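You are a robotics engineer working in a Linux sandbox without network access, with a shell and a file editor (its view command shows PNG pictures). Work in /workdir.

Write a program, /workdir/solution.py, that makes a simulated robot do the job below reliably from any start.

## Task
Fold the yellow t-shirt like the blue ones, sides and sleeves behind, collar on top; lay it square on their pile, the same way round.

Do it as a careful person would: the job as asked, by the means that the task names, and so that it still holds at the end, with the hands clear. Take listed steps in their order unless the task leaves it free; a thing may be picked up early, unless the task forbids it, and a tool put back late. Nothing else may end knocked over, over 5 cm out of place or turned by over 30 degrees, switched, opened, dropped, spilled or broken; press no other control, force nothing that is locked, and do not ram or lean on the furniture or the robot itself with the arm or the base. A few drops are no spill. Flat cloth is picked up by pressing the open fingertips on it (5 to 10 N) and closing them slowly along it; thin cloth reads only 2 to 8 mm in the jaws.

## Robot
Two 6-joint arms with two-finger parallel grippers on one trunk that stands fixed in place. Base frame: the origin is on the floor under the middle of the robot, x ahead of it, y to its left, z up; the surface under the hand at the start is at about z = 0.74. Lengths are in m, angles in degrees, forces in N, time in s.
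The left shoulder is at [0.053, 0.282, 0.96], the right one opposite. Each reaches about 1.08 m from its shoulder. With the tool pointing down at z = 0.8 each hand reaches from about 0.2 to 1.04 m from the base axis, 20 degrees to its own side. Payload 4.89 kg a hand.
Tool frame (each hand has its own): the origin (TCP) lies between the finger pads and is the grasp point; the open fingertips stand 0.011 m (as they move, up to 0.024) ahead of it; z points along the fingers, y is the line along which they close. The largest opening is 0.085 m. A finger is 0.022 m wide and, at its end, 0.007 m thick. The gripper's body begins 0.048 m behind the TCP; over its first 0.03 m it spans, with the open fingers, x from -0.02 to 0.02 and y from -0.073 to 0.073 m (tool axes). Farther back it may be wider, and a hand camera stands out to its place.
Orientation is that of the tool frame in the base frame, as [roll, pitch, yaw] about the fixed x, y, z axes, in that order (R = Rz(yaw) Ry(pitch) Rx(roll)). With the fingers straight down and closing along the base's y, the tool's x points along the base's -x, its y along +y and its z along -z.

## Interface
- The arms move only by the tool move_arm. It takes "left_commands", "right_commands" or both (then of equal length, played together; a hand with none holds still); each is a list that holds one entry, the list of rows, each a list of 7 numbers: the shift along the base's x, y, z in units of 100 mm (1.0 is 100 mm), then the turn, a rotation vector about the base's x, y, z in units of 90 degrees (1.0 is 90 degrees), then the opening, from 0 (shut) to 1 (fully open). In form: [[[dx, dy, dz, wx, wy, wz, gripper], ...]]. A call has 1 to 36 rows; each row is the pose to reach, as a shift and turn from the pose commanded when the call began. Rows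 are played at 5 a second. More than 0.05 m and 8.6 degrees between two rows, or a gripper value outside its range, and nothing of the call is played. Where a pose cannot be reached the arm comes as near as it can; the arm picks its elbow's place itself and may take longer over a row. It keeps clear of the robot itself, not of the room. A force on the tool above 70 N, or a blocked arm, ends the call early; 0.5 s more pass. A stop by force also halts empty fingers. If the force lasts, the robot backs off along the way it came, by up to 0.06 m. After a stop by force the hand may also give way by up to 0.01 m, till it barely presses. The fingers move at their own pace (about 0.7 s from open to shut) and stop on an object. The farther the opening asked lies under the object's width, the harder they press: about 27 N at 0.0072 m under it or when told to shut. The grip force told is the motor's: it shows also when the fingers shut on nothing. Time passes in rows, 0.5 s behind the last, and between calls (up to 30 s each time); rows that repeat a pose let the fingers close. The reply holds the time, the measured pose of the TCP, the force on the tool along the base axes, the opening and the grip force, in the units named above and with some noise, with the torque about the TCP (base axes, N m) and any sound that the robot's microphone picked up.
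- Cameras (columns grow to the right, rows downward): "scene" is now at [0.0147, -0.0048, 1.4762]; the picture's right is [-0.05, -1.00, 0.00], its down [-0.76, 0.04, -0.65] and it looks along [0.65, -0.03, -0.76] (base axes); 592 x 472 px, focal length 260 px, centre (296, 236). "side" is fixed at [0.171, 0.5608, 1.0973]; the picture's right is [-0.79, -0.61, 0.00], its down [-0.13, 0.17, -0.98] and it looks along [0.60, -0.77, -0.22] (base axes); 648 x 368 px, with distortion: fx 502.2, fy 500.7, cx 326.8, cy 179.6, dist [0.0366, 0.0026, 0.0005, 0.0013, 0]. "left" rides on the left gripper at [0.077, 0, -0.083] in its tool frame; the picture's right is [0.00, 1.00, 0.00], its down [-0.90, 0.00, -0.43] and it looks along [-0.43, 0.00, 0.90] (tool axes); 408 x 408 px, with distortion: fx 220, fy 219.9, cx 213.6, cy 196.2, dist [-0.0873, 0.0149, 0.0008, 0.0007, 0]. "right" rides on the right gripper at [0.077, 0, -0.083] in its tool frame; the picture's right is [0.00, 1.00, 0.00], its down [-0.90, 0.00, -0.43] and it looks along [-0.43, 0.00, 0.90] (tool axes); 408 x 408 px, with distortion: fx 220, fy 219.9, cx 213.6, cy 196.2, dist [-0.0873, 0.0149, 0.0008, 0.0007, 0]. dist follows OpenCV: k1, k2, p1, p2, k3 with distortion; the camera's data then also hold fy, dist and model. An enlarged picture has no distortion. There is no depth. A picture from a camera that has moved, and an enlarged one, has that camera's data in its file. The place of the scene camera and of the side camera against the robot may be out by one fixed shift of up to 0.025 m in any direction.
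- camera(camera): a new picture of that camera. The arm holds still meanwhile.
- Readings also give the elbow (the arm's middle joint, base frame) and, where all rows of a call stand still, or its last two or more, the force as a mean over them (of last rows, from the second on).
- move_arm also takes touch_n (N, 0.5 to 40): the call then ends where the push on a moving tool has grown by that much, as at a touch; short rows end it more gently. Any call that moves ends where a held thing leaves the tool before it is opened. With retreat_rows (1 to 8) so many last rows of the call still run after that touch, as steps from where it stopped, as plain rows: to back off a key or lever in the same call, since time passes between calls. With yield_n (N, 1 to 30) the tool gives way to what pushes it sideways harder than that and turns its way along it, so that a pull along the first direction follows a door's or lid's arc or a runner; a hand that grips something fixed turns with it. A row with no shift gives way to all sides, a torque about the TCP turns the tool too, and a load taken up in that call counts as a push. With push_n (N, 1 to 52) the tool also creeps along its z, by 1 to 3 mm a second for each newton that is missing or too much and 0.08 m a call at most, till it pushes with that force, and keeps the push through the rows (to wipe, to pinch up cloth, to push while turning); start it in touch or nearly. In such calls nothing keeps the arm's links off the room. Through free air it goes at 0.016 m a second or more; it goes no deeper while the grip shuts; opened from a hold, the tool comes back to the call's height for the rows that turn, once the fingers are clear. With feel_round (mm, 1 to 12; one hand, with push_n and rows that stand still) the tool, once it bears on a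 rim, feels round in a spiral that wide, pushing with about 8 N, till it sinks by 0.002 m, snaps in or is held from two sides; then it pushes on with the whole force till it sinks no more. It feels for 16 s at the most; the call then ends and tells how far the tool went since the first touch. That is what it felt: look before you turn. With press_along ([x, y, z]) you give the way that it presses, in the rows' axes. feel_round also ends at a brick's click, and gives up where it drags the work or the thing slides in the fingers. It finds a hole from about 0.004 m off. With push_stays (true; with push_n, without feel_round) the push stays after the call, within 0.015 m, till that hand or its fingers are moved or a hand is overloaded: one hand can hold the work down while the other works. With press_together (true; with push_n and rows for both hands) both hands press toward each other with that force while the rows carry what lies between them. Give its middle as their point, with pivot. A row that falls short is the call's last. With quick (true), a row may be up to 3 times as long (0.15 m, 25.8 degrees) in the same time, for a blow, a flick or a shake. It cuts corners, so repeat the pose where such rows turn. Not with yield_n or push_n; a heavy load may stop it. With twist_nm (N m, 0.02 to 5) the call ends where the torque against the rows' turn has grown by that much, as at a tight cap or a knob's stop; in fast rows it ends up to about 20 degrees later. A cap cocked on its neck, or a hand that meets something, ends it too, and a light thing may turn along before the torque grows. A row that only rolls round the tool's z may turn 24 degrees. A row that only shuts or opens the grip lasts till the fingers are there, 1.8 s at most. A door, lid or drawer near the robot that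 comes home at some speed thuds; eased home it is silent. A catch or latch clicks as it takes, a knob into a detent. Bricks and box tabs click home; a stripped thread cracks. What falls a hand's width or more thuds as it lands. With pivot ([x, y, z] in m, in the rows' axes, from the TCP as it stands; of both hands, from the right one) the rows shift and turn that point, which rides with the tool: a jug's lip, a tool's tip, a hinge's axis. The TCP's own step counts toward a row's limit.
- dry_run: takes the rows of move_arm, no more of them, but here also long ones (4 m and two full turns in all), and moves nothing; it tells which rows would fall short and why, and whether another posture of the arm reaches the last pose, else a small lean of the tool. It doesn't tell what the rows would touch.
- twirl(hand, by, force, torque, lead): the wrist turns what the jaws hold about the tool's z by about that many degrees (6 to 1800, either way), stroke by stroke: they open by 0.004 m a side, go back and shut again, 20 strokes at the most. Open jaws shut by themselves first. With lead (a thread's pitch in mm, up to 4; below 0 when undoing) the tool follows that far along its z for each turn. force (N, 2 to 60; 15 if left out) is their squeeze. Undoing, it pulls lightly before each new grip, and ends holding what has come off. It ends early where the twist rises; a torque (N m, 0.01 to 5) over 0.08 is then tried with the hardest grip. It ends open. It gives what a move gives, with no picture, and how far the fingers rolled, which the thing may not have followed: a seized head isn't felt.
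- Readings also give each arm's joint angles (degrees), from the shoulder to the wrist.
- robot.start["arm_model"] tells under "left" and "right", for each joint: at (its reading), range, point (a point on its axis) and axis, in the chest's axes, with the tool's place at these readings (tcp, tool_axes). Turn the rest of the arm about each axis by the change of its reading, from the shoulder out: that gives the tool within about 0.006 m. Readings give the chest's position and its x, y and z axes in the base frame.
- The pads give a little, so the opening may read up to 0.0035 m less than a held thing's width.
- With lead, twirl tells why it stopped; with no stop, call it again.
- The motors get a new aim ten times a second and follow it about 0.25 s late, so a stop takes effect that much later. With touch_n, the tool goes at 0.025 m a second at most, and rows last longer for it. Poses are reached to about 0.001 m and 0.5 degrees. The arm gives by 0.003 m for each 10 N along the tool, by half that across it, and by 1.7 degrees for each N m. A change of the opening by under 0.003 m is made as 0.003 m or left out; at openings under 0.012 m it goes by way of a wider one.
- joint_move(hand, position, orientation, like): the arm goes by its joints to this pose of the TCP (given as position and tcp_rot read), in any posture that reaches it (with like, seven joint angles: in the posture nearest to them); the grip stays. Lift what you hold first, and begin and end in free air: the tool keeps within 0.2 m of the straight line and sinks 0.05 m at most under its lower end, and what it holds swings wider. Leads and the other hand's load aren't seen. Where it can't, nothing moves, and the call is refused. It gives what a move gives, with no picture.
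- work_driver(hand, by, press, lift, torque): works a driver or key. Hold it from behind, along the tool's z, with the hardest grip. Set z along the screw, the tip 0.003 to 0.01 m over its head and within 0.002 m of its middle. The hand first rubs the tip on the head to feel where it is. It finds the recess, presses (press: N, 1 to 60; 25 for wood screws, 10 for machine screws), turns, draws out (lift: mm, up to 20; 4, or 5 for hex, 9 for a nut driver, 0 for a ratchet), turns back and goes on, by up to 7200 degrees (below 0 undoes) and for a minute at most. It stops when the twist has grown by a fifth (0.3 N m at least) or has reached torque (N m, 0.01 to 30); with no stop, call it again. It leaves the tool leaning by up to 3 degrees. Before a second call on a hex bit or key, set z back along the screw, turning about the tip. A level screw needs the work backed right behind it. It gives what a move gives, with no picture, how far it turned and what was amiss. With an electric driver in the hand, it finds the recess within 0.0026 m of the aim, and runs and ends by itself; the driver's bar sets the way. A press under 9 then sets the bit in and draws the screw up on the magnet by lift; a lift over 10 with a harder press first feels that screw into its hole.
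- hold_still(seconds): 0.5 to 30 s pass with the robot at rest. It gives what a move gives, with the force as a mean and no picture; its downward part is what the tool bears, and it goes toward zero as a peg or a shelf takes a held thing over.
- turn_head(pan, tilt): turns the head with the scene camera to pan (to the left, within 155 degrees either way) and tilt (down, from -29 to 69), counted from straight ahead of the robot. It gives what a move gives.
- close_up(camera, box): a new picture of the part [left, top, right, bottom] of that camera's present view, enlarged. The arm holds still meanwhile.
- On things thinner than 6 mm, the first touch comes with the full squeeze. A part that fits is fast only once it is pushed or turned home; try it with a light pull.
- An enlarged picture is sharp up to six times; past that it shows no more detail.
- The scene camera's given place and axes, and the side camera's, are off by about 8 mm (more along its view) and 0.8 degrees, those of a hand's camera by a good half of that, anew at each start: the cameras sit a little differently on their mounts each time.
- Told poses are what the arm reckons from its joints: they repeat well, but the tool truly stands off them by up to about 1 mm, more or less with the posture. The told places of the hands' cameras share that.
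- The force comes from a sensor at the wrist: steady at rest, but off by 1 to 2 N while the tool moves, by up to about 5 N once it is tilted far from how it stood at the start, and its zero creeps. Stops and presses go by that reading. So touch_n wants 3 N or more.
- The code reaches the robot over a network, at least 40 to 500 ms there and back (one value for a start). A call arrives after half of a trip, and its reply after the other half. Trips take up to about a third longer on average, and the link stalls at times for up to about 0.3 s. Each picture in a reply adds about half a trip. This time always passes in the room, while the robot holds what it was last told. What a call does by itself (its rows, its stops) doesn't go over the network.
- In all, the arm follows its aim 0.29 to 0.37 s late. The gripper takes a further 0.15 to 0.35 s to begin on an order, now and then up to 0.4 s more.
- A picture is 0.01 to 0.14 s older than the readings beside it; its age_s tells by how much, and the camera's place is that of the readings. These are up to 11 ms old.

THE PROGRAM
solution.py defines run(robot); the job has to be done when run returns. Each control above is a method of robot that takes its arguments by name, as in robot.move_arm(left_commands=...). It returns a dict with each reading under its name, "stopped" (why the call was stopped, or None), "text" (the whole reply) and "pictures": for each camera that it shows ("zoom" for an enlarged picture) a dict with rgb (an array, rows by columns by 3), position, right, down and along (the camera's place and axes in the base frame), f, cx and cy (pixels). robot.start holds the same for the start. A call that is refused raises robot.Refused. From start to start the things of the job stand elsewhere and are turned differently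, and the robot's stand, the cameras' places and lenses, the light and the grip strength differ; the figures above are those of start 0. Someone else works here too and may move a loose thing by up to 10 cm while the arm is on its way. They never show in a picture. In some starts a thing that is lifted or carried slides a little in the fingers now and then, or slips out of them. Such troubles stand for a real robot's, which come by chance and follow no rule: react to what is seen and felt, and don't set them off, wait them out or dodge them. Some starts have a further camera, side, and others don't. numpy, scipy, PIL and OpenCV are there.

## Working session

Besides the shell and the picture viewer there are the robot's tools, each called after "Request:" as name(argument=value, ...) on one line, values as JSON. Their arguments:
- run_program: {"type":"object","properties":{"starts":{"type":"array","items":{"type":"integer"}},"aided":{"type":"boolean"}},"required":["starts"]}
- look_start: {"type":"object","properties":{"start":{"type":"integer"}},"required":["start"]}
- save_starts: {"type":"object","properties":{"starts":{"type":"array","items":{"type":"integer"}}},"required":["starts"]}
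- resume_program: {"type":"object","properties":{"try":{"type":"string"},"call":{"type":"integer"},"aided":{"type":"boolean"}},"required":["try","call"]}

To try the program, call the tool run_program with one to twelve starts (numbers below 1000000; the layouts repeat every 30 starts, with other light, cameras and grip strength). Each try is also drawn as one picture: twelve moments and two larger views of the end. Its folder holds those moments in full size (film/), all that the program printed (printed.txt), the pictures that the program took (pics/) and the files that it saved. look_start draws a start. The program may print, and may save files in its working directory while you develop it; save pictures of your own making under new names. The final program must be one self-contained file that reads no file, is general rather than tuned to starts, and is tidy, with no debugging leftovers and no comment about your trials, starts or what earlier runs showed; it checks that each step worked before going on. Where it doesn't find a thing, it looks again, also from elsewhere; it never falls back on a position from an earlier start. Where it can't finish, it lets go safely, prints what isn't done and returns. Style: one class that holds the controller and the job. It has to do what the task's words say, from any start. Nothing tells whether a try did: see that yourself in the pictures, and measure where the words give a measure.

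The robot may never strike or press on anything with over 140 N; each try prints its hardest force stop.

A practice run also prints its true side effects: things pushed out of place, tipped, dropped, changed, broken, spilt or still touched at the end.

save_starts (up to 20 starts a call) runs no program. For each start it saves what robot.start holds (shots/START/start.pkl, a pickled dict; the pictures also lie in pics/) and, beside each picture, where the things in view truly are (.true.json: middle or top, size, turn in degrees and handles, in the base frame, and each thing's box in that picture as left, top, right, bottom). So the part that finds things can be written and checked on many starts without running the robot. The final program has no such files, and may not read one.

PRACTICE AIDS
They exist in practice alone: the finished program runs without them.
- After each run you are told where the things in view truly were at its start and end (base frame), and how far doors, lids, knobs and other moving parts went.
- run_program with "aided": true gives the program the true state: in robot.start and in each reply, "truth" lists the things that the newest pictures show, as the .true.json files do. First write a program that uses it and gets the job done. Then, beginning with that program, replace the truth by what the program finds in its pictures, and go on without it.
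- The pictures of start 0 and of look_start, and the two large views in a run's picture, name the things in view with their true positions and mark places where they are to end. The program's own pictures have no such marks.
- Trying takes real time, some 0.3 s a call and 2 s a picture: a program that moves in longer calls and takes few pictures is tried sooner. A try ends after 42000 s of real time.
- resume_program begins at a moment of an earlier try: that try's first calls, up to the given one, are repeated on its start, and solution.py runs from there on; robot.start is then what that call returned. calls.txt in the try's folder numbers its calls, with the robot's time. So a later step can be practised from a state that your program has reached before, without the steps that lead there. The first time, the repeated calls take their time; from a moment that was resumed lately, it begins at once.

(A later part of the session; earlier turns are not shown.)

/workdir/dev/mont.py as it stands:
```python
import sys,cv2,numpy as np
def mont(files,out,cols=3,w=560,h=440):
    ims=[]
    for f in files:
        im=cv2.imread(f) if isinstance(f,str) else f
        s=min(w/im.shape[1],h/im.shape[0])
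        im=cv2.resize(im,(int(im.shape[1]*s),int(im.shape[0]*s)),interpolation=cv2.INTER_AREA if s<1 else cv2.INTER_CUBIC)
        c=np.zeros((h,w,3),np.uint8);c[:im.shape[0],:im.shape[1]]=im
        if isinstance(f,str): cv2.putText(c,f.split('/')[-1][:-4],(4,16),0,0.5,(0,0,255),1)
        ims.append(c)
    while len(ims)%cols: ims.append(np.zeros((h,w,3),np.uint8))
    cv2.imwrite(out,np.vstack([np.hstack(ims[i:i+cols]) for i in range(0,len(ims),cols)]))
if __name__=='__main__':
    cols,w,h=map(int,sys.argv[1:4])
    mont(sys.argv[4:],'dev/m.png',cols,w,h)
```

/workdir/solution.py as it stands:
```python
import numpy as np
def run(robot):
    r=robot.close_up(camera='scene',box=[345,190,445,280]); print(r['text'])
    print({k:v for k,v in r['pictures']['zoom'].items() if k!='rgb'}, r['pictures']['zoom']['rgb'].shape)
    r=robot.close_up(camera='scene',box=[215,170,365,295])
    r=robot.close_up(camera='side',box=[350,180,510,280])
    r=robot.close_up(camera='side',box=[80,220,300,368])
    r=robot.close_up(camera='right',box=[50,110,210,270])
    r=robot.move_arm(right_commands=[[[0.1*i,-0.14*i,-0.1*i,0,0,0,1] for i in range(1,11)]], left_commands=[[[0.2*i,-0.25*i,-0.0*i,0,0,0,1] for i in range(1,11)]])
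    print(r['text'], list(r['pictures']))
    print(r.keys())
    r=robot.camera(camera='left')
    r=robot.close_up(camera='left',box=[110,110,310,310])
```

View /workdir/dev/m.png

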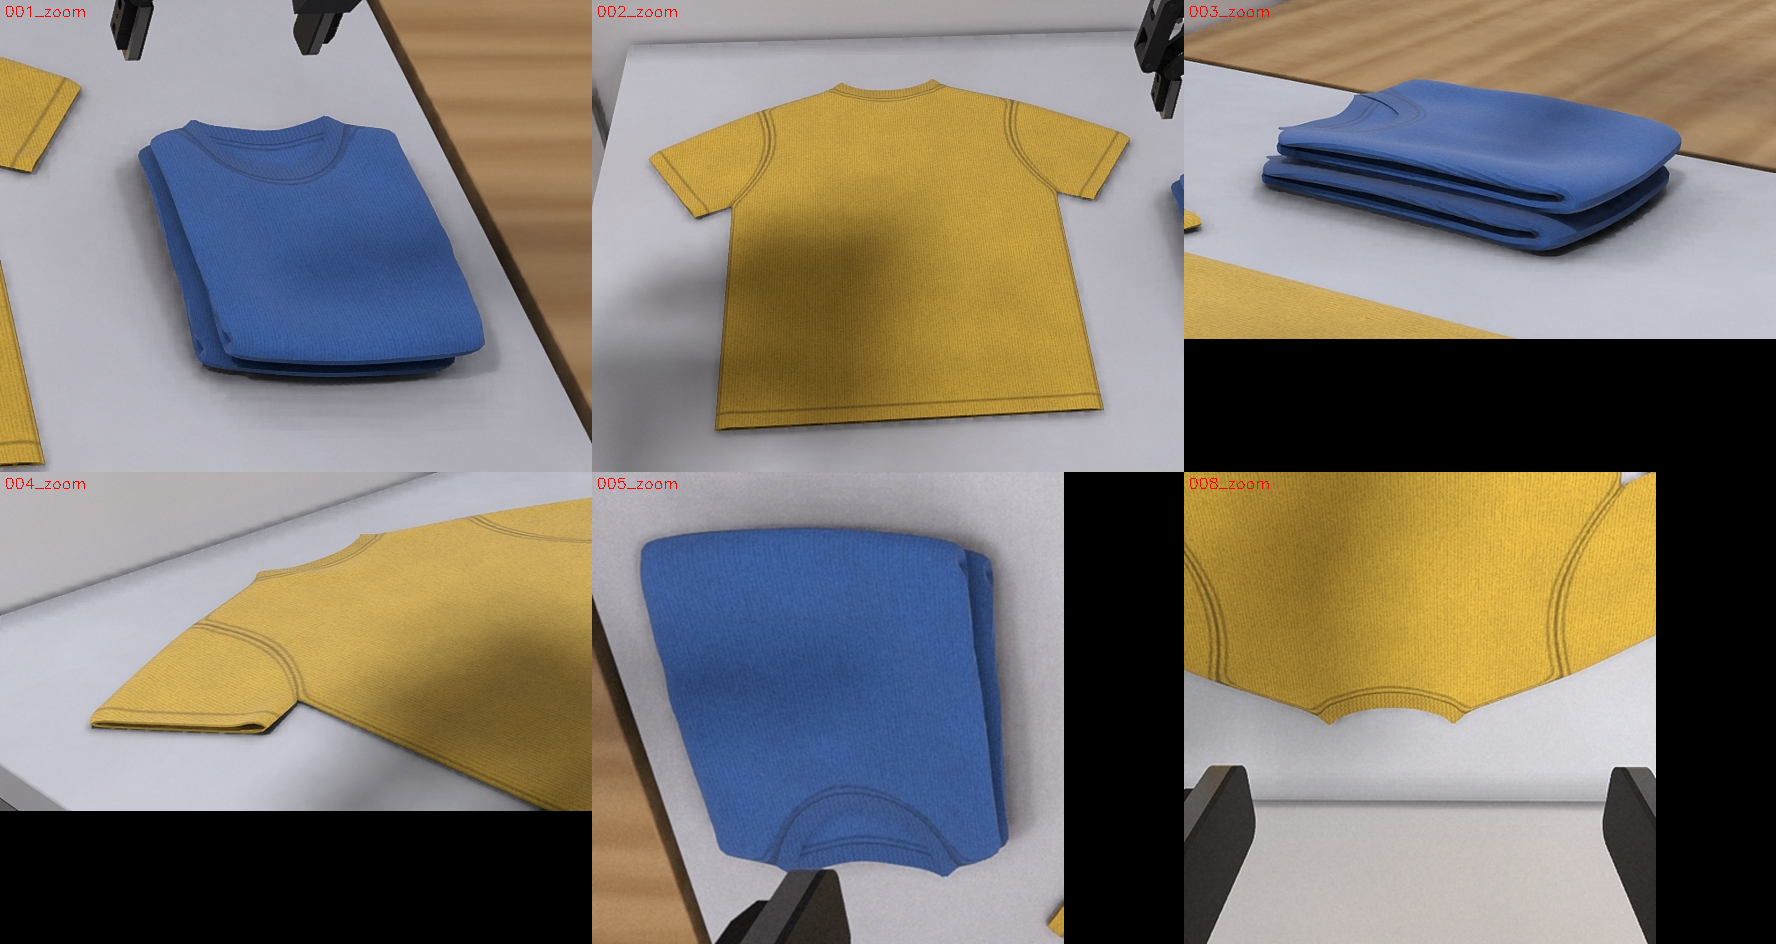

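```bash
cd /workdir; cat > dev/lib.py <<'E'
import numpy as np, cv2, time
from scipy.spatial.transform import Rotation as Rot
DOWN=np.diag([-1.,1.,-1.])
def rz(a): return Rot.from_euler('z',a,degrees=True).as_matrix()
def rx(a): return Rot.from_euler('x',a,degrees=True).as_matrix()
def ry(a): return Rot.from_euler('y',a,degrees=True).as_matrix()
def rv(v,a): v=np.array(v,float); return Rot.from_rotvec(v/np.linalg.norm(v)*np.radians(a)).as_matrix()
def V(*a): return np.array(a,float)
def project(pic,P):
    d=np.asarray(P,float)-pic['position']
    x,y,z=d@pic['right'],d@pic['down'],d@pic['along']
    x,y=x/z,y/z
    if 'dist' in pic:
        k1,k2,p1,p2,k3=pic['dist'];r2=x*x+y*y;s=1+k1*r2+k2*r2*r2+k3*r2**3
        x,y=x*s+2*p1*x*y+p2*(r2+2*x*x),y*s+p1*(r2+2*y*y)+2*p2*x*y
    return np.stack([pic['f']*x+pic['cx'],pic.get('fy',pic['f'])*y+pic['cy']],-1)
class Bot:
    def __init__(s,robot):
        s.r=robot; s.last=robot.start; s.cams=dict(robot.start.get('pictures',{}))
        s.g={h:min(1,s.last[h+'_grip_width']/0.085) if s.last[h+'_grip_force']<3 else 0. for h in('left','right')}
        s.n=0; s.t0=time.time()
    def pos(s,h): return np.array(s.last[h+'_position'])
    def rot(s,h): return Rot.from_euler('xyz',s.last[h+'_tcp_rot'],degrees=True).as_matrix()
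    def say(s,tag=''):
        l=s.last
        print(tag,'t=%.1f'%l['time_s'],*[f"{h[0]}:{l[h+'_position']} F{l[h+'_ft_force']} w{l[h+'_grip_width']} g{l[h+'_grip_force']}" for h in('left','right')],l['stopped'] or '')
    def play(s,paths,**kw):
        n=max(len(p) for p in paths.values())
        for i in range(0,n,36):
            cmd={}
            for h,path in paths.items():
                p0,R0=s.pos(h),s.rot(h)
                path=path+[path[-1]]*(n-len(path))
                cmd[h+'_commands']=[[[*((p-p0)*10).tolist(),*(Rot.from_matrix(R@R0.T).as_rotvec()/(np.pi/2)).tolist(),float(g)] for p,R,g in path[i:i+36]]]
                s.g[h]=path[i:i+36][-1][2]
            s.last=s.r.move_arm(**cmd,**kw)
            if s.last['stopped']: break
        return s.last
    def go(s,left=None,right=None,step=0.04,turn=7.5,n=1,**kw):
        T={h:t for h,t in(('left',left),('right',right)) if t is not None}
        S={}
        for h,t in T.items():
            p,R,g=(list(t)+[None,None])[:3]
            p0,R0=s.pos(h),s.rot(h)
            p=p0 if p is None else np.array(p,float); R=R0 if R is None else R; g=s.g[h] if g is None else g
            w=Rot.from_matrix(R@R0.T).as_rotvec()
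            n=max(n,int(np.ceil(np.linalg.norm(p-p0)/step)),int(np.ceil(np.degrees(np.linalg.norm(w))/turn)))
            S[h]=(p0,R0,s.g[h],p,w,g)
        return s.play({h:[(p0+(p-p0)*i/n,Rot.from_rotvec(w*i/n).as_matrix()@R0,g0+(g-g0)*i/n) for i in range(1,n+1)] for h,(p0,R0,g0,p,w,g) in S.items()},**kw)
    def zoom(s,cam,P,size,name=None):
        if cam in('left','right') or cam not in s.cams: s.cams[cam]=s.r.camera(camera=cam)['pictures'][cam]
        pic=s.cams[cam]; H,W=pic['rgb'].shape[:2]
        u,v=project(pic,P); z=(np.asarray(P)-pic['position'])@pic['along']
        w=min(W,size*pic['f']/z)/2; h=w*H/W
        u=np.clip(u,w,W-w);v=np.clip(v,h,H-h)
        r=s.r.close_up(camera=cam,box=[int(u-w),int(v-h),int(u+w),int(v+h)])
        return r['pictures']['zoom']
    def shirt(s):
        t=[x for x in s.last['truth'] if 'yellow' in x['name']][0] if isinstance(s.last['truth'],list) else [x for x in s.last['truth']['things'] if 'yellow' in x['name']][0]
        return t
E
cat > dev/e1.py <<'E'
def run(robot):
    b=Bot(robot)
    print(b.last['truth'])
    # right hand: hem corner, closing along y ; left hand: left side edge closing along x
    pr=V(0.485,-0.185,0.79); pl=V(0.60,0.128,0.79)
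    b.go(right=(pr,DOWN,0.5),left=(pl,rz(-90)@DOWN,0.5)); b.say('above')
    for h in('right','left'):
        b.go(**{h:(b.pos(h)-V(0,0,0.05),)},step=0.005,touch_n=4); b.say('touch '+h)
        print(b.last['text'])
        p=b.pos(h)
        b.zoom('side',p,0.25)
        b.go(**{h:(None,None,0.5)},n=3,push_n=7); b.say('push')
        b.go(**{h:(None,None,0.0)},n=12,push_n=7); b.say('closed')
        b.zoom('side',p,0.25);b.zoom('scene',p,0.25)
        b.go(**{h:(b.pos(h)+V(0,0,0.05),)},step=0.01); b.say('lift')
        b.zoom('side',p,0.25);b.zoom('scene',p,0.25); b.zoom(h,b.pos(h),0.12)
    print(time.time()-b.t0)
E
cat dev/lib.py dev/e1.py > solution.py
```

```text
(no output)
```

Request:
run_program(starts=[0], aided=true)

```text
start 0: the program ran to its end; ended at 24 s after 23 calls; force stops 0; side effects: smock is still touched; picture: runs/005_start0/film.png
truly, at the start (base frame, m): yellow t-shirt middle [0.69, -0.027, 0.742], its own corners (two of the hem, then the upper outer ends) [[0.462, -0.197, 0.742], [0.456, 0.135, 0.742], [0.8, 0.227, 0.743], [0.809, -0.277, 0.743]], the middle of its top edge [0.893, -0.023, 0.742], 100% lying open; folded blue t-shirt middle [0.623, -0.402, 0.771], turned -90.0 degrees; folded blue t-shirt middle [0.633, -0.399, 0.75], turned -93.0 degrees
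truly, at the end (base frame, m): yellow t-shirt middle [0.668, -0.033, 0.75], its own corners (two of the hem, then the upper outer ends) [[0.465, -0.19, 0.792], [0.466, 0.109, 0.743], [0.742, 0.229, 0.742], [0.802, -0.271, 0.743]], the middle of its top edge [0.861, -0.01, 0.742], 95% lying open; folded blue t-shirt middle [0.623, -0.402, 0.771], turned -90.0 degrees; folded blue t-shirt middle [0.633, -0.399, 0.75], turned -93.0 degrees
es: [12.9, 24.2, 0.0, 126.3, 150.5, 89.9, 13.0]
right_elbow: [0.228, -0.3741, 1.3481]
right joints allow a turn about the tool's z of: [160.0, -180.0]
chest position: [0.0001, 0.0002, 0.9599]
chest axes: [[1.0, 0.0, 0.0], [0.0, 1.0, -0.0001], [0.0, 0.0001, 1.0]]
head pan, tilt: [-2.7, 49.3]
stopped in row 8 (right hand): the force on the tool changed by as much as was asked; the commanded pose now lies on the row's line, as far along as the tool got
push t=6.7 l:[0.5993, 0.1281, 0.7902] F[-0.4, 0.3, 0.1] w0.0429 g0.1 r:[0.4853, -0.1847, 0.7642] F[-0.1, -0.1, 5.8] w0.0433 g0.8 
closed t=10.0 l:[0.5993, 0.1282, 0.7901] F[-0.1, 0.6, 0.2] w0.0429 g0.1 r:[0.4853, -0.1845, 0.7664] F[1.2, 1.1, 5.7] w0.0044 g20.2 
lift t=12.1 l:[0.5994, 0.1281, 0.7901] F[-0.2, 0.4, -0.3] w0.0429 g0.0 r:[0.4852, -0.1847, 0.8147] F[0.0, 0.6, 0.1] w0.0041 g19.8 
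touch left t=14.9 l:[0.6002, 0.128, 0.7638] F[0.1, 0.3, 2.2] w0.0429 g0.4 r:[0.485, -0.1846, 0.8145] F[0.0, 0.0, -0.1] w0.0041 g20.1 stopped in row 8 (left hand): the force on the tool changed by as much as was asked; the commanded pose now lies on the row's line, as far along as the tool got
time_s: 14.9
left_position: [0.6002, 0.128, 0.7638]
left_tcp_rot: [-180.0, -0.1, 90.0]
left_ft_force: [0.1, 0.3, 2.2]
left_moment: [-0.04, 0.05, 0.0]
left_grip_width: 0.0429
left_grip_force: 0.4
left_joint angles: [15.8, 35.5, 0.0, 104.3, 139.8, 90.1, -74.2]
left_elbow: [0.296, 0.346, 1.3061]
right_position: [0.485, -0.1846, 0.8145]
right_tcp_rot: [179.9, -0.1, -179.9]
right_ft_force: [0.0, 0.0, -0.1]
right_moment: [0.01, -0.04, 0.01]
right_grip_width: 0.0041
right_grip_force: 20.1
right_joint angles: [12.9, 17.2, 0.0, 124.8, 141.9, 89.8, 12.8]
right_elbow: [0.181, -0.3851, 1.366]
left joints allow a turn about the tool's z of: [100.0, -250.0]
chest position: [-0.0, 0.0001, 0.9599]
chest axes: [[1.0, 0.0, 0.0], [0.0, 1.0, 0.0], [0.0, 0.0, 1.0]]
head pan, tilt: [-2.7, 49.3]
stopped in row 8 (left hand): the force on the tool changed by as much as was asked; the commanded pose now lies on the row's line, as far along as the tool got
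push t=16.3 l:[0.5999, 0.128, 0.7635] F[-0.5, 1.2, 6.8] w0.0433 g1.0 r:[0.4849, -0.1846, 0.8146] F[0.1, 0.0, -0.1] w0.0041 g19.4 
closed t=21.4 l:[0.5999, 0.1277, 0.7656] F[-1.5, 1.5, 8.6] w0.0019 g26.6 r:[0.4849, -0.1846, 0.8146] F[-0.1, 0.3, 0.0] w0.0041 g19.7 
lift t=23.5 l:[0.5998, 0.1279, 0.8128] F[0.0, 0.6, 0.4] w0.0019 g26.8 r:[0.485, -0.1846, 0.8145] F[-0.2, -0.2, 0.3] w0.0041 g19.7 
389.00446820259094
```

```bash
cd /workdir; d=$(ls -d runs/* | tail -1); python3 dev/mont.py 4 450 340 $d/pics/*_zoom.png
```

```text
(no output)
```

View /workdir/dev/m.png

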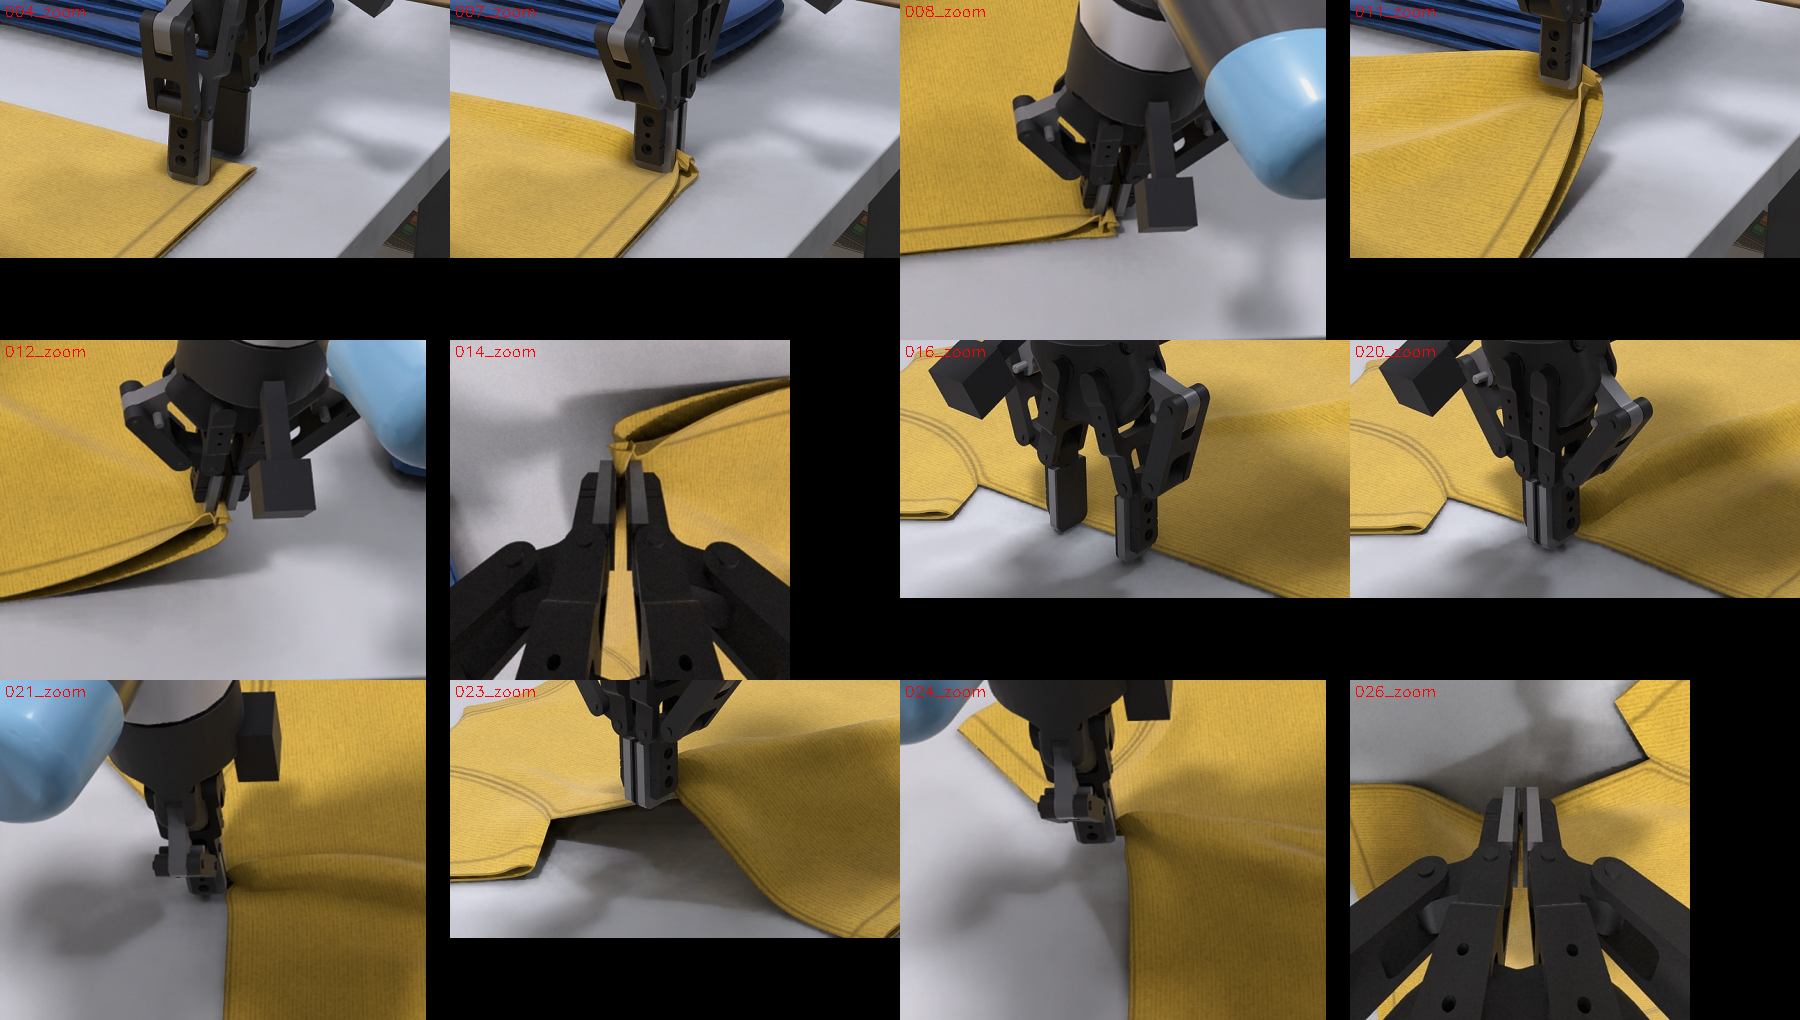

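```bash
cd /workdir; which gcc g++ cc clang; cat > dev/pic.py <<'E'
import json,cv2,numpy as np,sys
sys.path.insert(0,'/workdir/dev')
from lib import *
def load(f):
    d=json.load(open(f[:-4]+'.json')); d={k:(np.array(v) if isinstance(v,list) else v) for k,v in d.items()}
    d['rgb']=cv2.imread(f)[:,:,::-1].copy(); return d
def ortho(pic,z,x0=0.3,x1=1.1,y0=-0.65,y1=0.45,res=0.001,grid=True):
    X,Y=np.meshgrid(np.arange(x1,x0,-res),np.arange(y1,y0,-res),indexing='ij')
    uv=project(pic,np.stack([X,Y,np.full_like(X,z)],-1)).astype(np.float32)
    im=cv2.remap(pic['rgb'],uv[...,0],uv[...,1],cv2.INTER_LINEAR)[:,:,::-1].copy()
    if grid:
        ov=im.copy()
        for x in np.arange(np.ceil(x0/0.05)*0.05,x1,0.05):
            r=int(round((x1-x)/res)); cv2.line(ov,(0,r),(im.shape[1],r),(0,0,0),1); cv2.putText(im,'%.2f'%x,(0,r),0,0.4,(0,0,255));cv2.putText(ov,'%.2f'%x,(0,r),0,0.4,(0,0,255))
        for y in np.arange(np.ceil(y0/0.05)*0.05,y1,0.05):
            c=int(round((y1-y)/res)); cv2.line(ov,(c,0),(c,im.shape[0]),(0,0,0),1); cv2.putText(im,'%.2f'%y,(c,12),0,0.4,(0,0,255));cv2.putText(ov,'%.2f'%y,(c,12),0,0.4,(0,0,255))
        im=cv2.addWeighted(im,0.7,ov,0.3,0)
    return im
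E
cat > dev/kin.py <<'E'
import pickle,numpy as np,sys
sys.path.insert(0,'/workdir/dev')
from lib import *
from scipy.optimize import least_squares
M=pickle.load(open('/workdir/shots/0/start.pkl','rb'))['arm_model']
def fk(h,q):
    m=M[h];R=np.eye(3);t=np.zeros(3);pts=[]
    for i in range(7):
        a=np.array(m['axis'][i]);p=np.array(m['point'][i])
        pts.append(R@p+t+V(0,0,.96))
        if not a.any(): continue
        Ri=rv(a,q[i]-m['at'][i]); t=t+R@(p-Ri@p); R=R@Ri
    return R@np.array(m['tcp'])+t+V(0,0,.96),R@np.array(m['tool_axes']).T,np.array(pts)
def ik(h,p,R,q0=None):
    m=M[h];q0=np.array(m['at'] if q0 is None else q0,float);idx=[0,1,3,4,5,6];rg=np.array(m['range'])[idx]
    def f(x):
        q=q0.copy();q[idx]=x;pp,RR,_=fk(h,q);return np.r_[(pp-p)*1000,Rot.from_matrix(RR@R.T).as_rotvec()*500]
    s=least_squares(f,np.clip(q0[idx],rg[:,0]+.01,rg[:,1]-.01),bounds=(rg[:,0],rg[:,1]),xtol=1e-4,ftol=1e-4);q=q0.copy();q[idx]=s.x
    return q,np.linalg.norm(s.fun)
E
python3 - <<'E'
import sys;sys.path.insert(0,'dev')
from pic import *
a=ortho(load('runs/004_start0/pics/000_scene.png'),0.742)
b=ortho(load('runs/004_start0/pics/002_zoom.png'),0.744,x0=0.3,x1=1.1,y0=-0.35,y1=0.3)
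cv2.imwrite('dev/m.png',np.hstack([a,b]))
E
```

```text
which: no gcc in (/usr/local/sbin:/usr/local/bin:/usr/sbin:/usr/bin:/sbin:/bin)
which: no g++ in (/usr/local/sbin:/usr/local/bin:/usr/sbin:/usr/bin:/sbin:/bin)
which: no cc in (/usr/local/sbin:/usr/local/bin:/usr/sbin:/usr/bin:/sbin:/bin)
which: no clang in (/usr/local/sbin:/usr/local/bin:/usr/sbin:/usr/bin:/sbin:/bin)
```

View /workdir/dev/m.png

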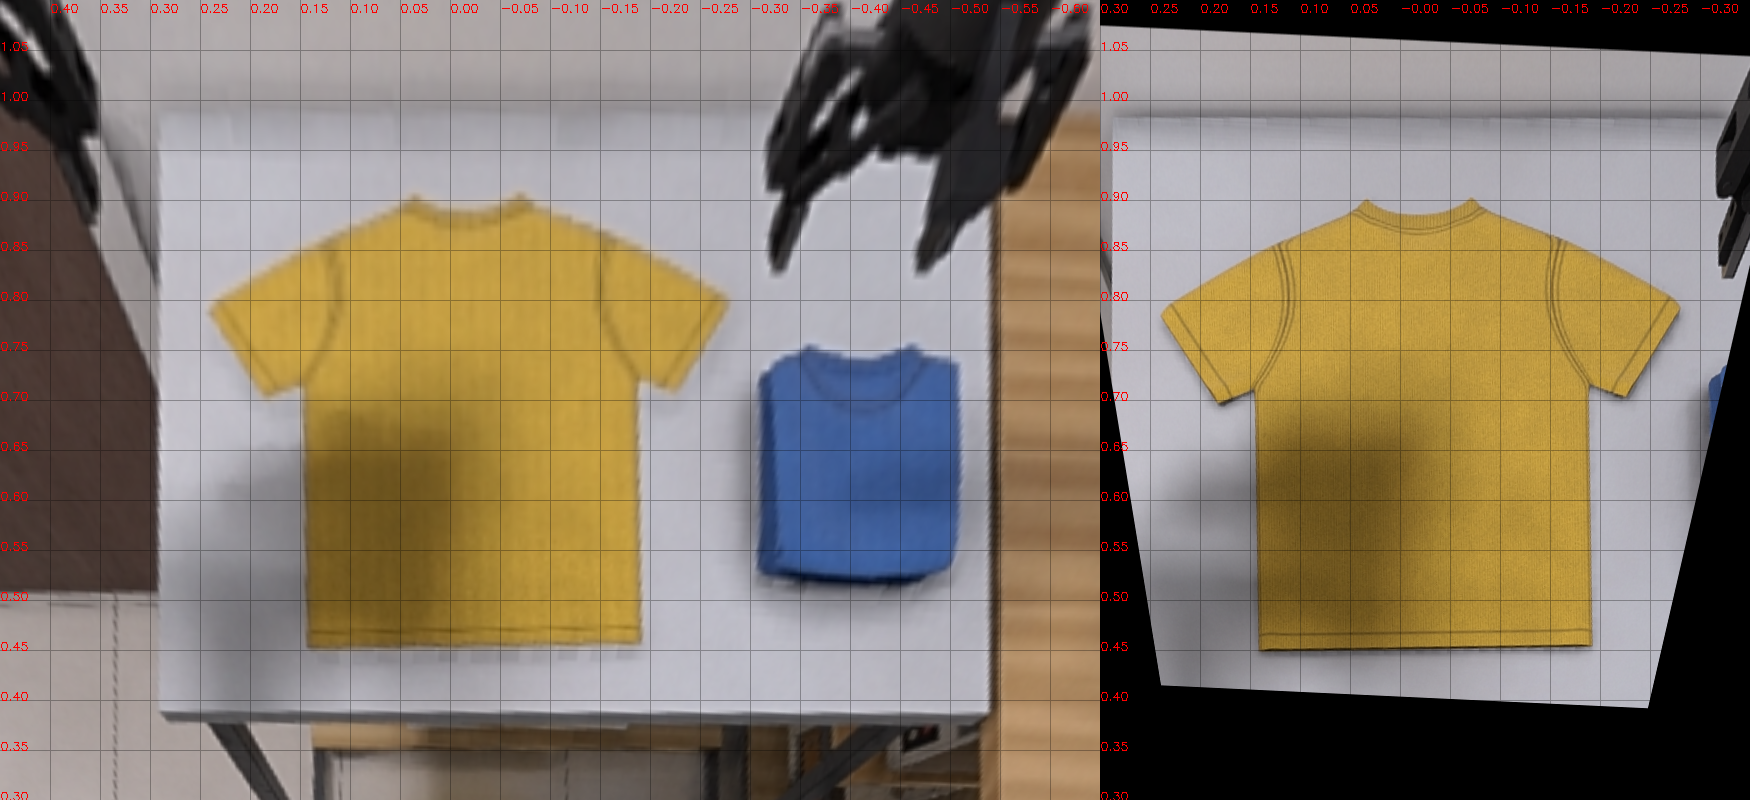

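```bash
cd /workdir; cat >> dev/lib.py <<'E'
def frame(b):
    t=b.shirt(); c=np.array(t['own_corners']); o=(c[0]+c[1])/2; a=np.array(t['neck'])-o
    yaw=np.degrees(np.arctan2(a[1],a[0])); o[2]=0.74
    return o,yaw
TIP=0.024
def tcp(p,R): return np.array(p)-TIP*R[:,2]
def sayt(b,tag):
    l=b.last
    print(tag,'t=%.1f wall=%.0f'%(l['time_s'],time.time()-b.t0),*[f"{h[0]}:z{l[h+'_position'][2]} F{l[h+'_ft_force'][2]} w{l[h+'_grip_width']}" for h in('left','right')],(l['stopped'] or '')[:90])
E
cat > dev/e2.py <<'E'
def side_fold(b,o,yaw,sd,var):
    F=rz(yaw); W=lambda u,v,z=0:o+F@V(u,sd*v,z)
    far,near=('right','left') if sd<0 else ('left','right')
    vf=0.096
    op,inner,still,lean,alongu,tilt=var
    edge={near:(0.03,0.1665),far:(0.295,0.229)}
    R0=F@rx(-sd*lean)@(rz(-90*sd) if alongu else np.eye(3))@DOWN
    R0={h:R0 for h in edge}
    if alongu: R0={h:F@rz(90*sd)@DOWN for h in edge}
    g=op/0.085
    vc={h:(edge[h][1]-inner+(0 if alongu else op/2)) for h in edge}
    b.go(**{h:(tcp(W(edge[h][0],vc[h],0.07),R0[h]),R0[h],g) for h in edge},step=0.045,turn=8.3)
    b.go(**{h:(tcp(W(edge[h][0],vc[h],0.004),R0[h]),) for h in edge},n=3); sayt(b,'down')
    b.go(**{h:(None,) for h in edge},n=2,push_n=7); sayt(b,'push')
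    ws=list(np.arange(op-0.006,0.011,-0.006))+[0,0]
    paths={}
    for h in edge:
        p=b.pos(h)
        paths[h]=[(p+(F@V(0,-sd*(op-max(w,0.004))/2,0) if still else 0),R0[h],w/0.085) for w in ws]
    b.play(paths,push_n=7); sayt(b,'closed')
    b.zoom('side',W(0.03,0.15),0.2);b.zoom('side',W(0.295,0.22),0.2)
    N=14;paths={}
    for h in edge:
        q=F.T@(b.pos(h)+TIP*b.rot(h)[:,2]-o); r=sd*q[1]-vf
        if not still and not alongu: r=edge[h][1]-inner-vf; sh=sd*q[1]-vf-r
        else: sh=0
        path=[]
        for i in range(1,N+1):
            th=np.pi*i/N
            R=F@rx(-sd*(-tilt)*max(0,(i/N-0.3)/0.7)*-1*-1)@F.T@R0[h]
            R=F@rx(sd*tilt*max(0,(i/N-0.3)/0.7))@F.T@R0[h]
            path.append((tcp(W(edge[h][0],vf+sh+r*np.cos(th)+0.004*i/N,q[2]+0.8*r*np.sin(th)+0.012*i/N),R),R,0))
        paths[h]=path
    b.play({h:p[:7] for h,p in paths.items()}); sayt(b,'half')
    b.zoom('side',W(0.2,0.1),0.6)
    b.play({h:p[7:] for h,p in paths.items()}); sayt(b,'over')
    b.zoom('side',W(0.2,0.0),0.6)
    paths={}
    for h in edge:
        p,R=b.pos(h),b.rot(h)
        paths[h]=[(p,R,0.3),(p,R,0.3)]+[(p-R[:,2]*0.02*i+V(0,0,0.01*i),R,0.3) for i in range(1,4)]
    b.play(paths); sayt(b,'free')
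    b.go(left=(V(0.55,0.3,0.95),DOWN),right=(V(0.55,-0.3,0.95),DOWN),step=0.045) if sd>0 else None
    b.zoom('side',W(0.2,0.0),0.6); b.zoom('scene',W(0.2,0.0),0.7)
    print(b.shirt())
def run(robot):
    b=Bot(robot); o,yaw=frame(b); c=b.shirt()['centre'][0]
    var={0.605:(0.04,0.032,0,0,0,0),0.612:(0.04,0.025,1,3,0,35),0.601:(0.025,0.032,1,0,0,35),0.64:(0.03,0.012,0,0,1,35)}[c]
    print(var)
    side_fold(b,o,yaw,-1,var)
    b.go(left=(V(0.5,0.2,0.9),DOWN),right=(V(0.6,-0.2,0.9),DOWN),step=0.045)
    b.zoom('scene',o+V(0.2,0,0),0.7)
    sayt(b,'end')
E
cat dev/lib.py dev/e2.py > solution.py; python3 - <<'E'
import sys;sys.path.insert(0,'/workdir/dev')
from lib import *
print((rx(-35)@DOWN)[:,2], (rx(3)@DOWN)[:,1],(rz(-90)@DOWN)[:,0])
E
```

```text
[ 0.         -0.57357644 -0.81915204] [0.         0.99862953 0.05233596] [-2.22044605e-16  1.00000000e+00  0.00000000e+00]
```

Request:
run_program(starts=[9,17,19,22], aided=true)

```text
start 9: the program ran to its end; ended at 24 s after 15 calls; force stops 0; side effects: none; picture: runs/006_start9/film.png
truly, at the start (base frame, m): yellow t-shirt middle [0.605, -0.05, 0.742], its own corners (two of the hem, then the upper outer ends) [[0.363, -0.2, 0.742], [0.386, 0.132, 0.742], [0.737, 0.194, 0.743], [0.702, -0.31, 0.743]], the middle of its top edge [0.807, -0.064, 0.742], 100% lying open; folded blue t-shirt middle [0.507, -0.428, 0.771], turned -91.0 degrees; folded blue t-shirt middle [0.517, -0.426, 0.75], turned -94.0 degrees
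truly, at the end (base frame, m): yellow t-shirt middle [0.604, -0.037, 0.744], its own corners (two of the hem, then the upper outer ends) [[0.372, -0.093, 0.758], [0.384, 0.115, 0.742], [0.736, 0.177, 0.742], [0.699, -0.101, 0.763]], the middle of its top edge [0.804, -0.081, 0.742], 80% lying open; folded blue t-shirt middle [0.507, -0.428, 0.771], turned -91.0 degrees; folded blue t-shirt middle [0.517, -0.426, 0.75], turned -94.0 degrees
(0.04, 0.032, 0, 0, 0, 0)
down t=4.6 wall=15 l:z0.7681 F0.5 w0.04 r:z0.7686 F0.3 w0.04 
push t=5.8 wall=41 l:z0.7644 F4.1 w0.0403 r:z0.7649 F4.7 w0.0403 
closed t=13.0 wall=270 l:z0.7661 F7.5 w0.0057 r:z0.7664 F6.7 w0.0031 
half t=15.9 wall=348 l:z0.8006 F-0.5 w0.0036 r:z0.8497 F-0.1 w0.0031 
over t=18.4 wall=411 l:z0.7774 F0.3 w0.0036 r:z0.7785 F0.2 w0.0031 
free t=21.0 wall=489 l:z0.868 F-0.8 w0.0255 r:z0.8687 F-0.4 w0.0252 
{'name': 'yellow t-shirt', 'centre': [0.604, -0.037, 0.744], 'corners': [[0.367, -0.147, 0.753], [0.79, -0.168, 0.751], [0.736, 0.177, 0.742], [0.384, 0.115, 0.742]], 'top_z': 0.77, 'own_corners': [[0.372, -0.093, 0.758], [0.384, 0.115, 0.742], [0.736, 0.177, 0.742], [0.699, -0.101, 0.763]], 'lies_open': 0.8, 'neck': [0.804, -0.081, 0.742]}
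end t=24.1 wall=501 l:z0.8999 F-0.4 w0.0255 r:z0.9 F-0.8 w0.0252

start 17: the program ran to its end; ended at 19 s after 15 calls; force stops 0; side effects: none; picture: runs/006_start17/film.png
truly, at the start (base frame, m): yellow t-shirt middle [0.612, -0.054, 0.742], its own corners (two of the hem, then the upper outer ends) [[0.366, -0.198, 0.742], [0.397, 0.134, 0.742], [0.75, 0.187, 0.743], [0.703, -0.316, 0.743]], the middle of its top edge [0.814, -0.073, 0.742], 100% lying open; folded blue t-shirt middle [0.5, -0.422, 0.771], turned -84.0 degrees; folded blue t-shirt middle [0.512, -0.413, 0.75], turned -87.0 degrees; door lever middle [0.972, 0.461, 1.021], turned to -0.0 degrees (shut 0.0, open 40.0)
truly, at the end (base frame, m): yellow t-shirt middle [0.612, -0.025, 0.744], its own corners (two of the hem, then the upper outer ends) [[0.384, -0.075, 0.751], [0.396, 0.13, 0.742], [0.75, 0.182, 0.742], [0.711, -0.001, 0.758]], the middle of its top edge [0.81, -0.079, 0.742], 79% lying open; folded blue t-shirt middle [0.5, -0.422, 0.771], turned -84.0 degrees; folded blue t-shirt middle [0.512, -0.413, 0.75], turned -87.0 degrees
truly, parts that move: door lever turns from 0 (shut) to 40 (open) degrees: -0 at the start, -0 to -0 on the way, -0 at the end
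(0.04, 0.025, 1, 3, 0, 35)
down t=4.6 wall=14 l:z0.768 F0.1 w0.04 r:z0.7679 F0.5 w0.0403 
push t=5.7 wall=29 l:z0.7638 F3.7 w0.04 r:z0.7634 F1.5 w0.0403 
closed t=7.7 wall=89 l:z0.7658 F6.6 w0.0026 r:z0.7654 F6.7 w0.0051 
half t=10.5 wall=199 l:z0.8068 F0.1 w0.0026 r:z0.8556 F0.3 w0.0048 
over t=13.1 wall=272 l:z0.7744 F0.4 w0.0026 r:z0.7744 F0.1 w0.0045 
free t=15.8 wall=331 l:z0.8555 F0.0 w0.0253 r:z0.8547 F-0.6 w0.0256 
{'name': 'yellow t-shirt', 'centre': [0.612, -0.025, 0.744], 'corners': [[0.372, -0.128, 0.745], [0.798, -0.159, 0.746], [0.75, 0.182, 0.742], [0.396, 0.13, 0.742]], 'top_z': 0.76, 'own_corners': [[0.384, -0.075, 0.751], [0.396, 0.13, 0.742], [0.75, 0.182, 0.742], [0.711, -0.001, 0.758]], 'lies_open': 0.79, 'neck': [0.81, -0.079, 0.742]}
end t=18.4 wall=347 l:z0.8998 F-0.3 w0.0253 r:z0.9006 F-0.5 w0.0256

start 19: the program ran to its end; ended at 23 s after 15 calls; force stops 0; side effects: none; picture: runs/006_start19/film.png
truly, at the start (base frame, m): yellow t-shirt middle [0.601, -0.068, 0.742], its own corners (two of the hem, then the upper outer ends) [[0.38, -0.248, 0.742], [0.36, 0.084, 0.742], [0.7, 0.191, 0.743], [0.731, -0.312, 0.743]], the middle of its top edge [0.804, -0.055, 0.742], 100% lying open; folded blue t-shirt middle [0.646, -0.466, 0.771], turned -90.0 degrees; folded blue t-shirt middle [0.656, -0.463, 0.75], turned -92.0 degrees
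truly, at the end (base frame, m): yellow t-shirt middle [0.598, -0.039, 0.745], its own corners (two of the hem, then the upper outer ends) [[0.377, -0.124, 0.755], [0.36, 0.083, 0.742], [0.701, 0.19, 0.742], [0.703, -0.094, 0.76]], the middle of its top edge [0.803, -0.058, 0.742], 80% lying open; folded blue t-shirt middle [0.646, -0.466, 0.771], turned -90.0 degrees; folded blue t-shirt middle [0.656, -0.463, 0.75], turned -92.0 degrees
(0.025, 0.032, 1, 0, 0, 35)
down t=4.9 wall=17 l:z0.7675 F0.4 w0.0248 r:z0.7684 F0.5 w0.0244 
push t=6.4 wall=52 l:z0.7657 F6.2 w0.0248 r:z0.7664 F8.1 w0.0248 
closed t=8.3 wall=116 l:z0.7662 F5.6 w0.0036 r:z0.7666 F6.0 w0.0023 
half t=12.6 wall=314 l:z0.8017 F0.2 w0.002 r:z0.852 F-0.2 w0.0023 
over t=15.8 wall=454 l:z0.7735 F-0.2 w0.002 r:z0.774 F1.7 w0.0023 
free t=18.8 wall=536 l:z0.8523 F-0.7 w0.0252 r:z0.8532 F0.7 w0.0252 
{'name': 'yellow t-shirt', 'centre': [0.598, -0.039, 0.745], 'corners': [[0.36, 0.083, 0.742], [0.377, -0.177, 0.745], [0.804, -0.139, 0.747], [0.701, 0.19, 0.742]], 'top_z': 0.768, 'own_corners': [[0.377, -0.124, 0.755], [0.36, 0.083, 0.742], [0.701, 0.19, 0.742], [0.703, -0.094, 0.76]], 'lies_open': 0.8, 'neck': [0.803, -0.058, 0.742]}
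end t=22.6 wall=553 l:z0.9007 F0.4 w0.0252 r:z0.8997 F0.1 w0.0252

start 22: the program ran to its end; ended at 28 s after 15 calls; force stops 0; side effects: none; picture: runs/006_start22/film.png
truly, at the start (base frame, m): yellow t-shirt middle [0.64, -0.037, 0.742], its own corners (two of the hem, then the upper outer ends) [[0.407, -0.201, 0.742], [0.41, 0.132, 0.742], [0.757, 0.214, 0.743], [0.752, -0.29, 0.743]], the middle of its top edge [0.843, -0.039, 0.742], 100% lying open; folded blue t-shirt middle [0.543, -0.438, 0.771], turned -88.0 degrees; folded blue t-shirt middle [0.553, -0.433, 0.75], turned -91.0 degrees
truly, at the end (base frame, m): yellow t-shirt middle [0.631, -0.003, 0.746], its own corners (two of the hem, then the upper outer ends) [[0.416, -0.089, 0.764], [0.409, 0.129, 0.742], [0.756, 0.201, 0.742], [0.721, -0.051, 0.777]], the middle of its top edge [0.832, -0.055, 0.742], 71% lying open; folded blue t-shirt middle [0.543, -0.438, 0.771], turned -88.0 degrees; folded blue t-shirt middle [0.553, -0.433, 0.75], turned -91.0 degrees
(0.03, 0.012, 0, 0, 1, 35)
down t=4.8 wall=19 l:z0.7683 F0.4 w0.03 r:z0.7681 F0.0 w0.03 
push t=6.1 wall=52 l:z0.7658 F6.3 w0.0305 r:z0.7658 F6.6 w0.0305 
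closed t=13.6 wall=301 l:z0.7666 F7.2 w0.0036 r:z0.7662 F6.9 w0.0041 
half t=17.1 wall=406 l:z0.8158 F-0.3 w0.0036 r:z0.8645 F0.3 w0.0041 
over t=19.9 wall=569 l:z0.7748 F2.4 w0.0036 r:z0.7746 F2.2 w0.0041 
free t=23.1 wall=653 l:z0.8532 F-0.1 w0.0257 r:z0.8526 F0.5 w0.0252 
{'name': 'yellow t-shirt', 'centre': [0.631, -0.003, 0.746], 'corners': [[0.409, 0.129, 0.742], [0.4, -0.107, 0.742], [0.841, -0.085, 0.752], [0.756, 0.201, 0.742]], 'top_z': 0.781, 'own_corners': [[0.416, -0.09, 0.764], [0.409, 0.129, 0.742], [0.756, 0.201, 0.742], [0.721, -0.051, 0.777]], 'lies_open': 0.71, 'neck': [0.832, -0.055, 0.742]}
end t=27.7 wall=674 l:z0.9001 F-0.5 w0.0257 r:z0.9002 F-0.1 w0.0252
```

```bash
cd /workdir; ls -d runs/*; python3 dev/mont.py 7 280 200 $(for d in $(ls -d runs/* | tail -4); do ls $d/pics/*_zoom.png; done)
```

```text
runs/002_start1
runs/004_start0
runs/005_start0
runs/006_start17
runs/006_start19
runs/006_start22
runs/006_start9
```

View /workdir/dev/m.png

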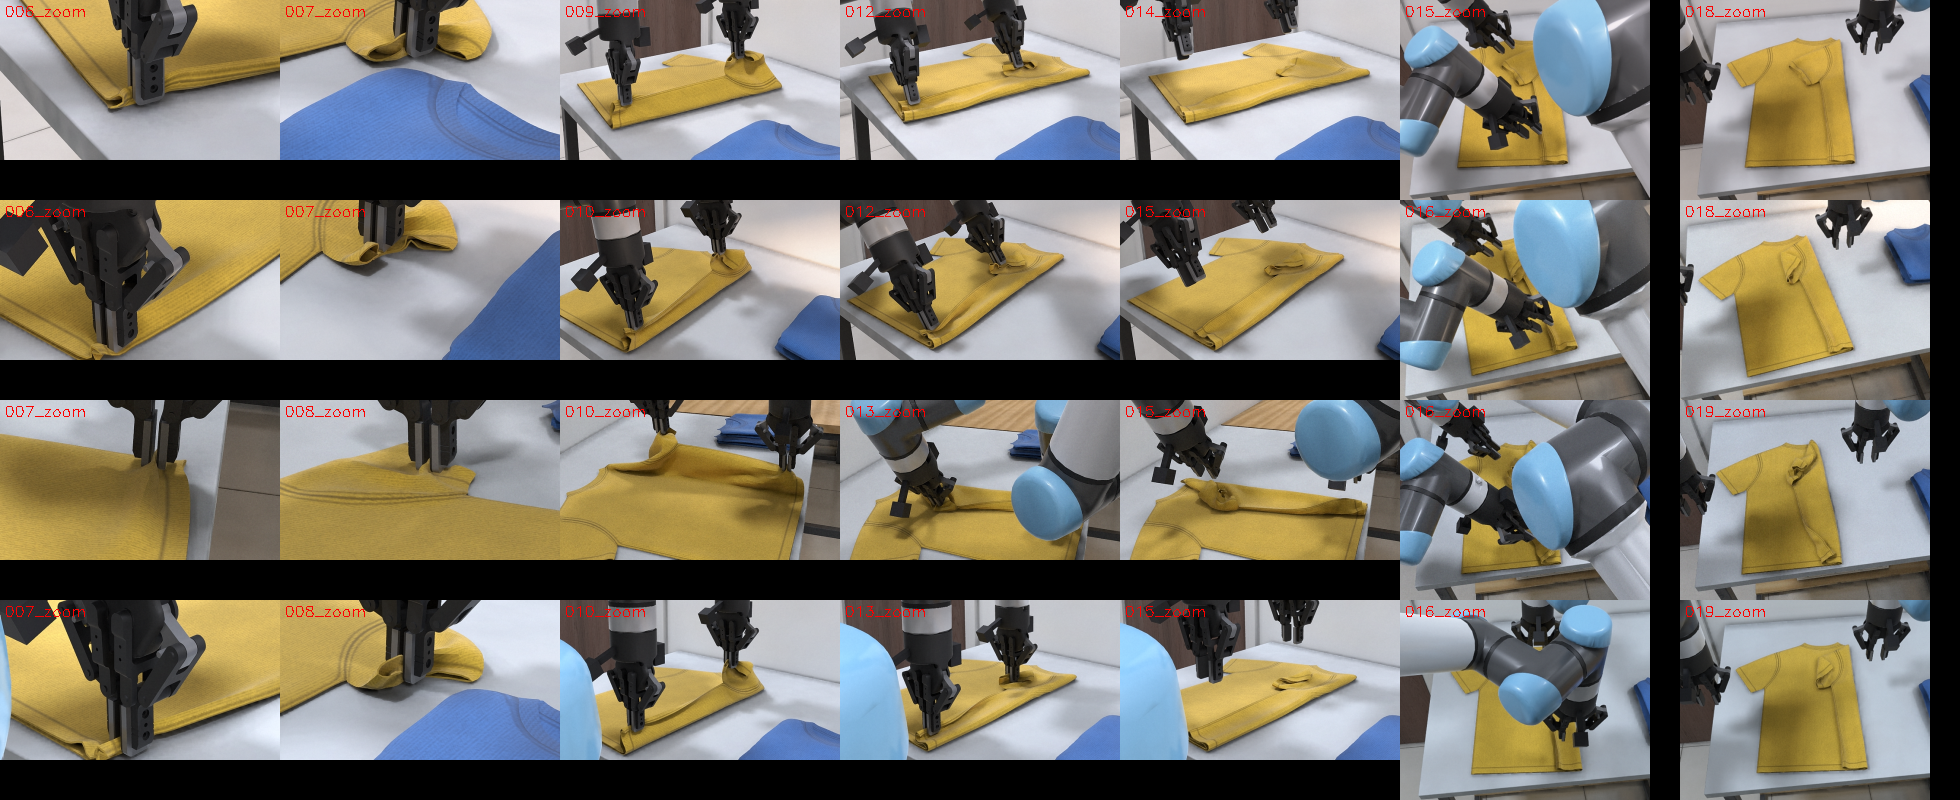

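```bash
cd /workdir; python3 - <<'E'
import sys,glob;sys.path.insert(0,'dev')
from pic import *
from mont import mont
ims=[];s2=[]
for s in (9,17,19,22):
    fs=sorted(glob.glob(f'runs/006_start{s}/pics/*_zoom.png'))
    ims.append(ortho(load(fs[-1]),0.748,0.33,0.88,-0.25,0.22)); s2.append(fs[-3])
mont(ims+s2,'dev/m.png',4,470,550)
im=cv2.imread('dev/m.png');cv2.imwrite('dev/m.png',im[:830])
E
```

```text
(no output)
```

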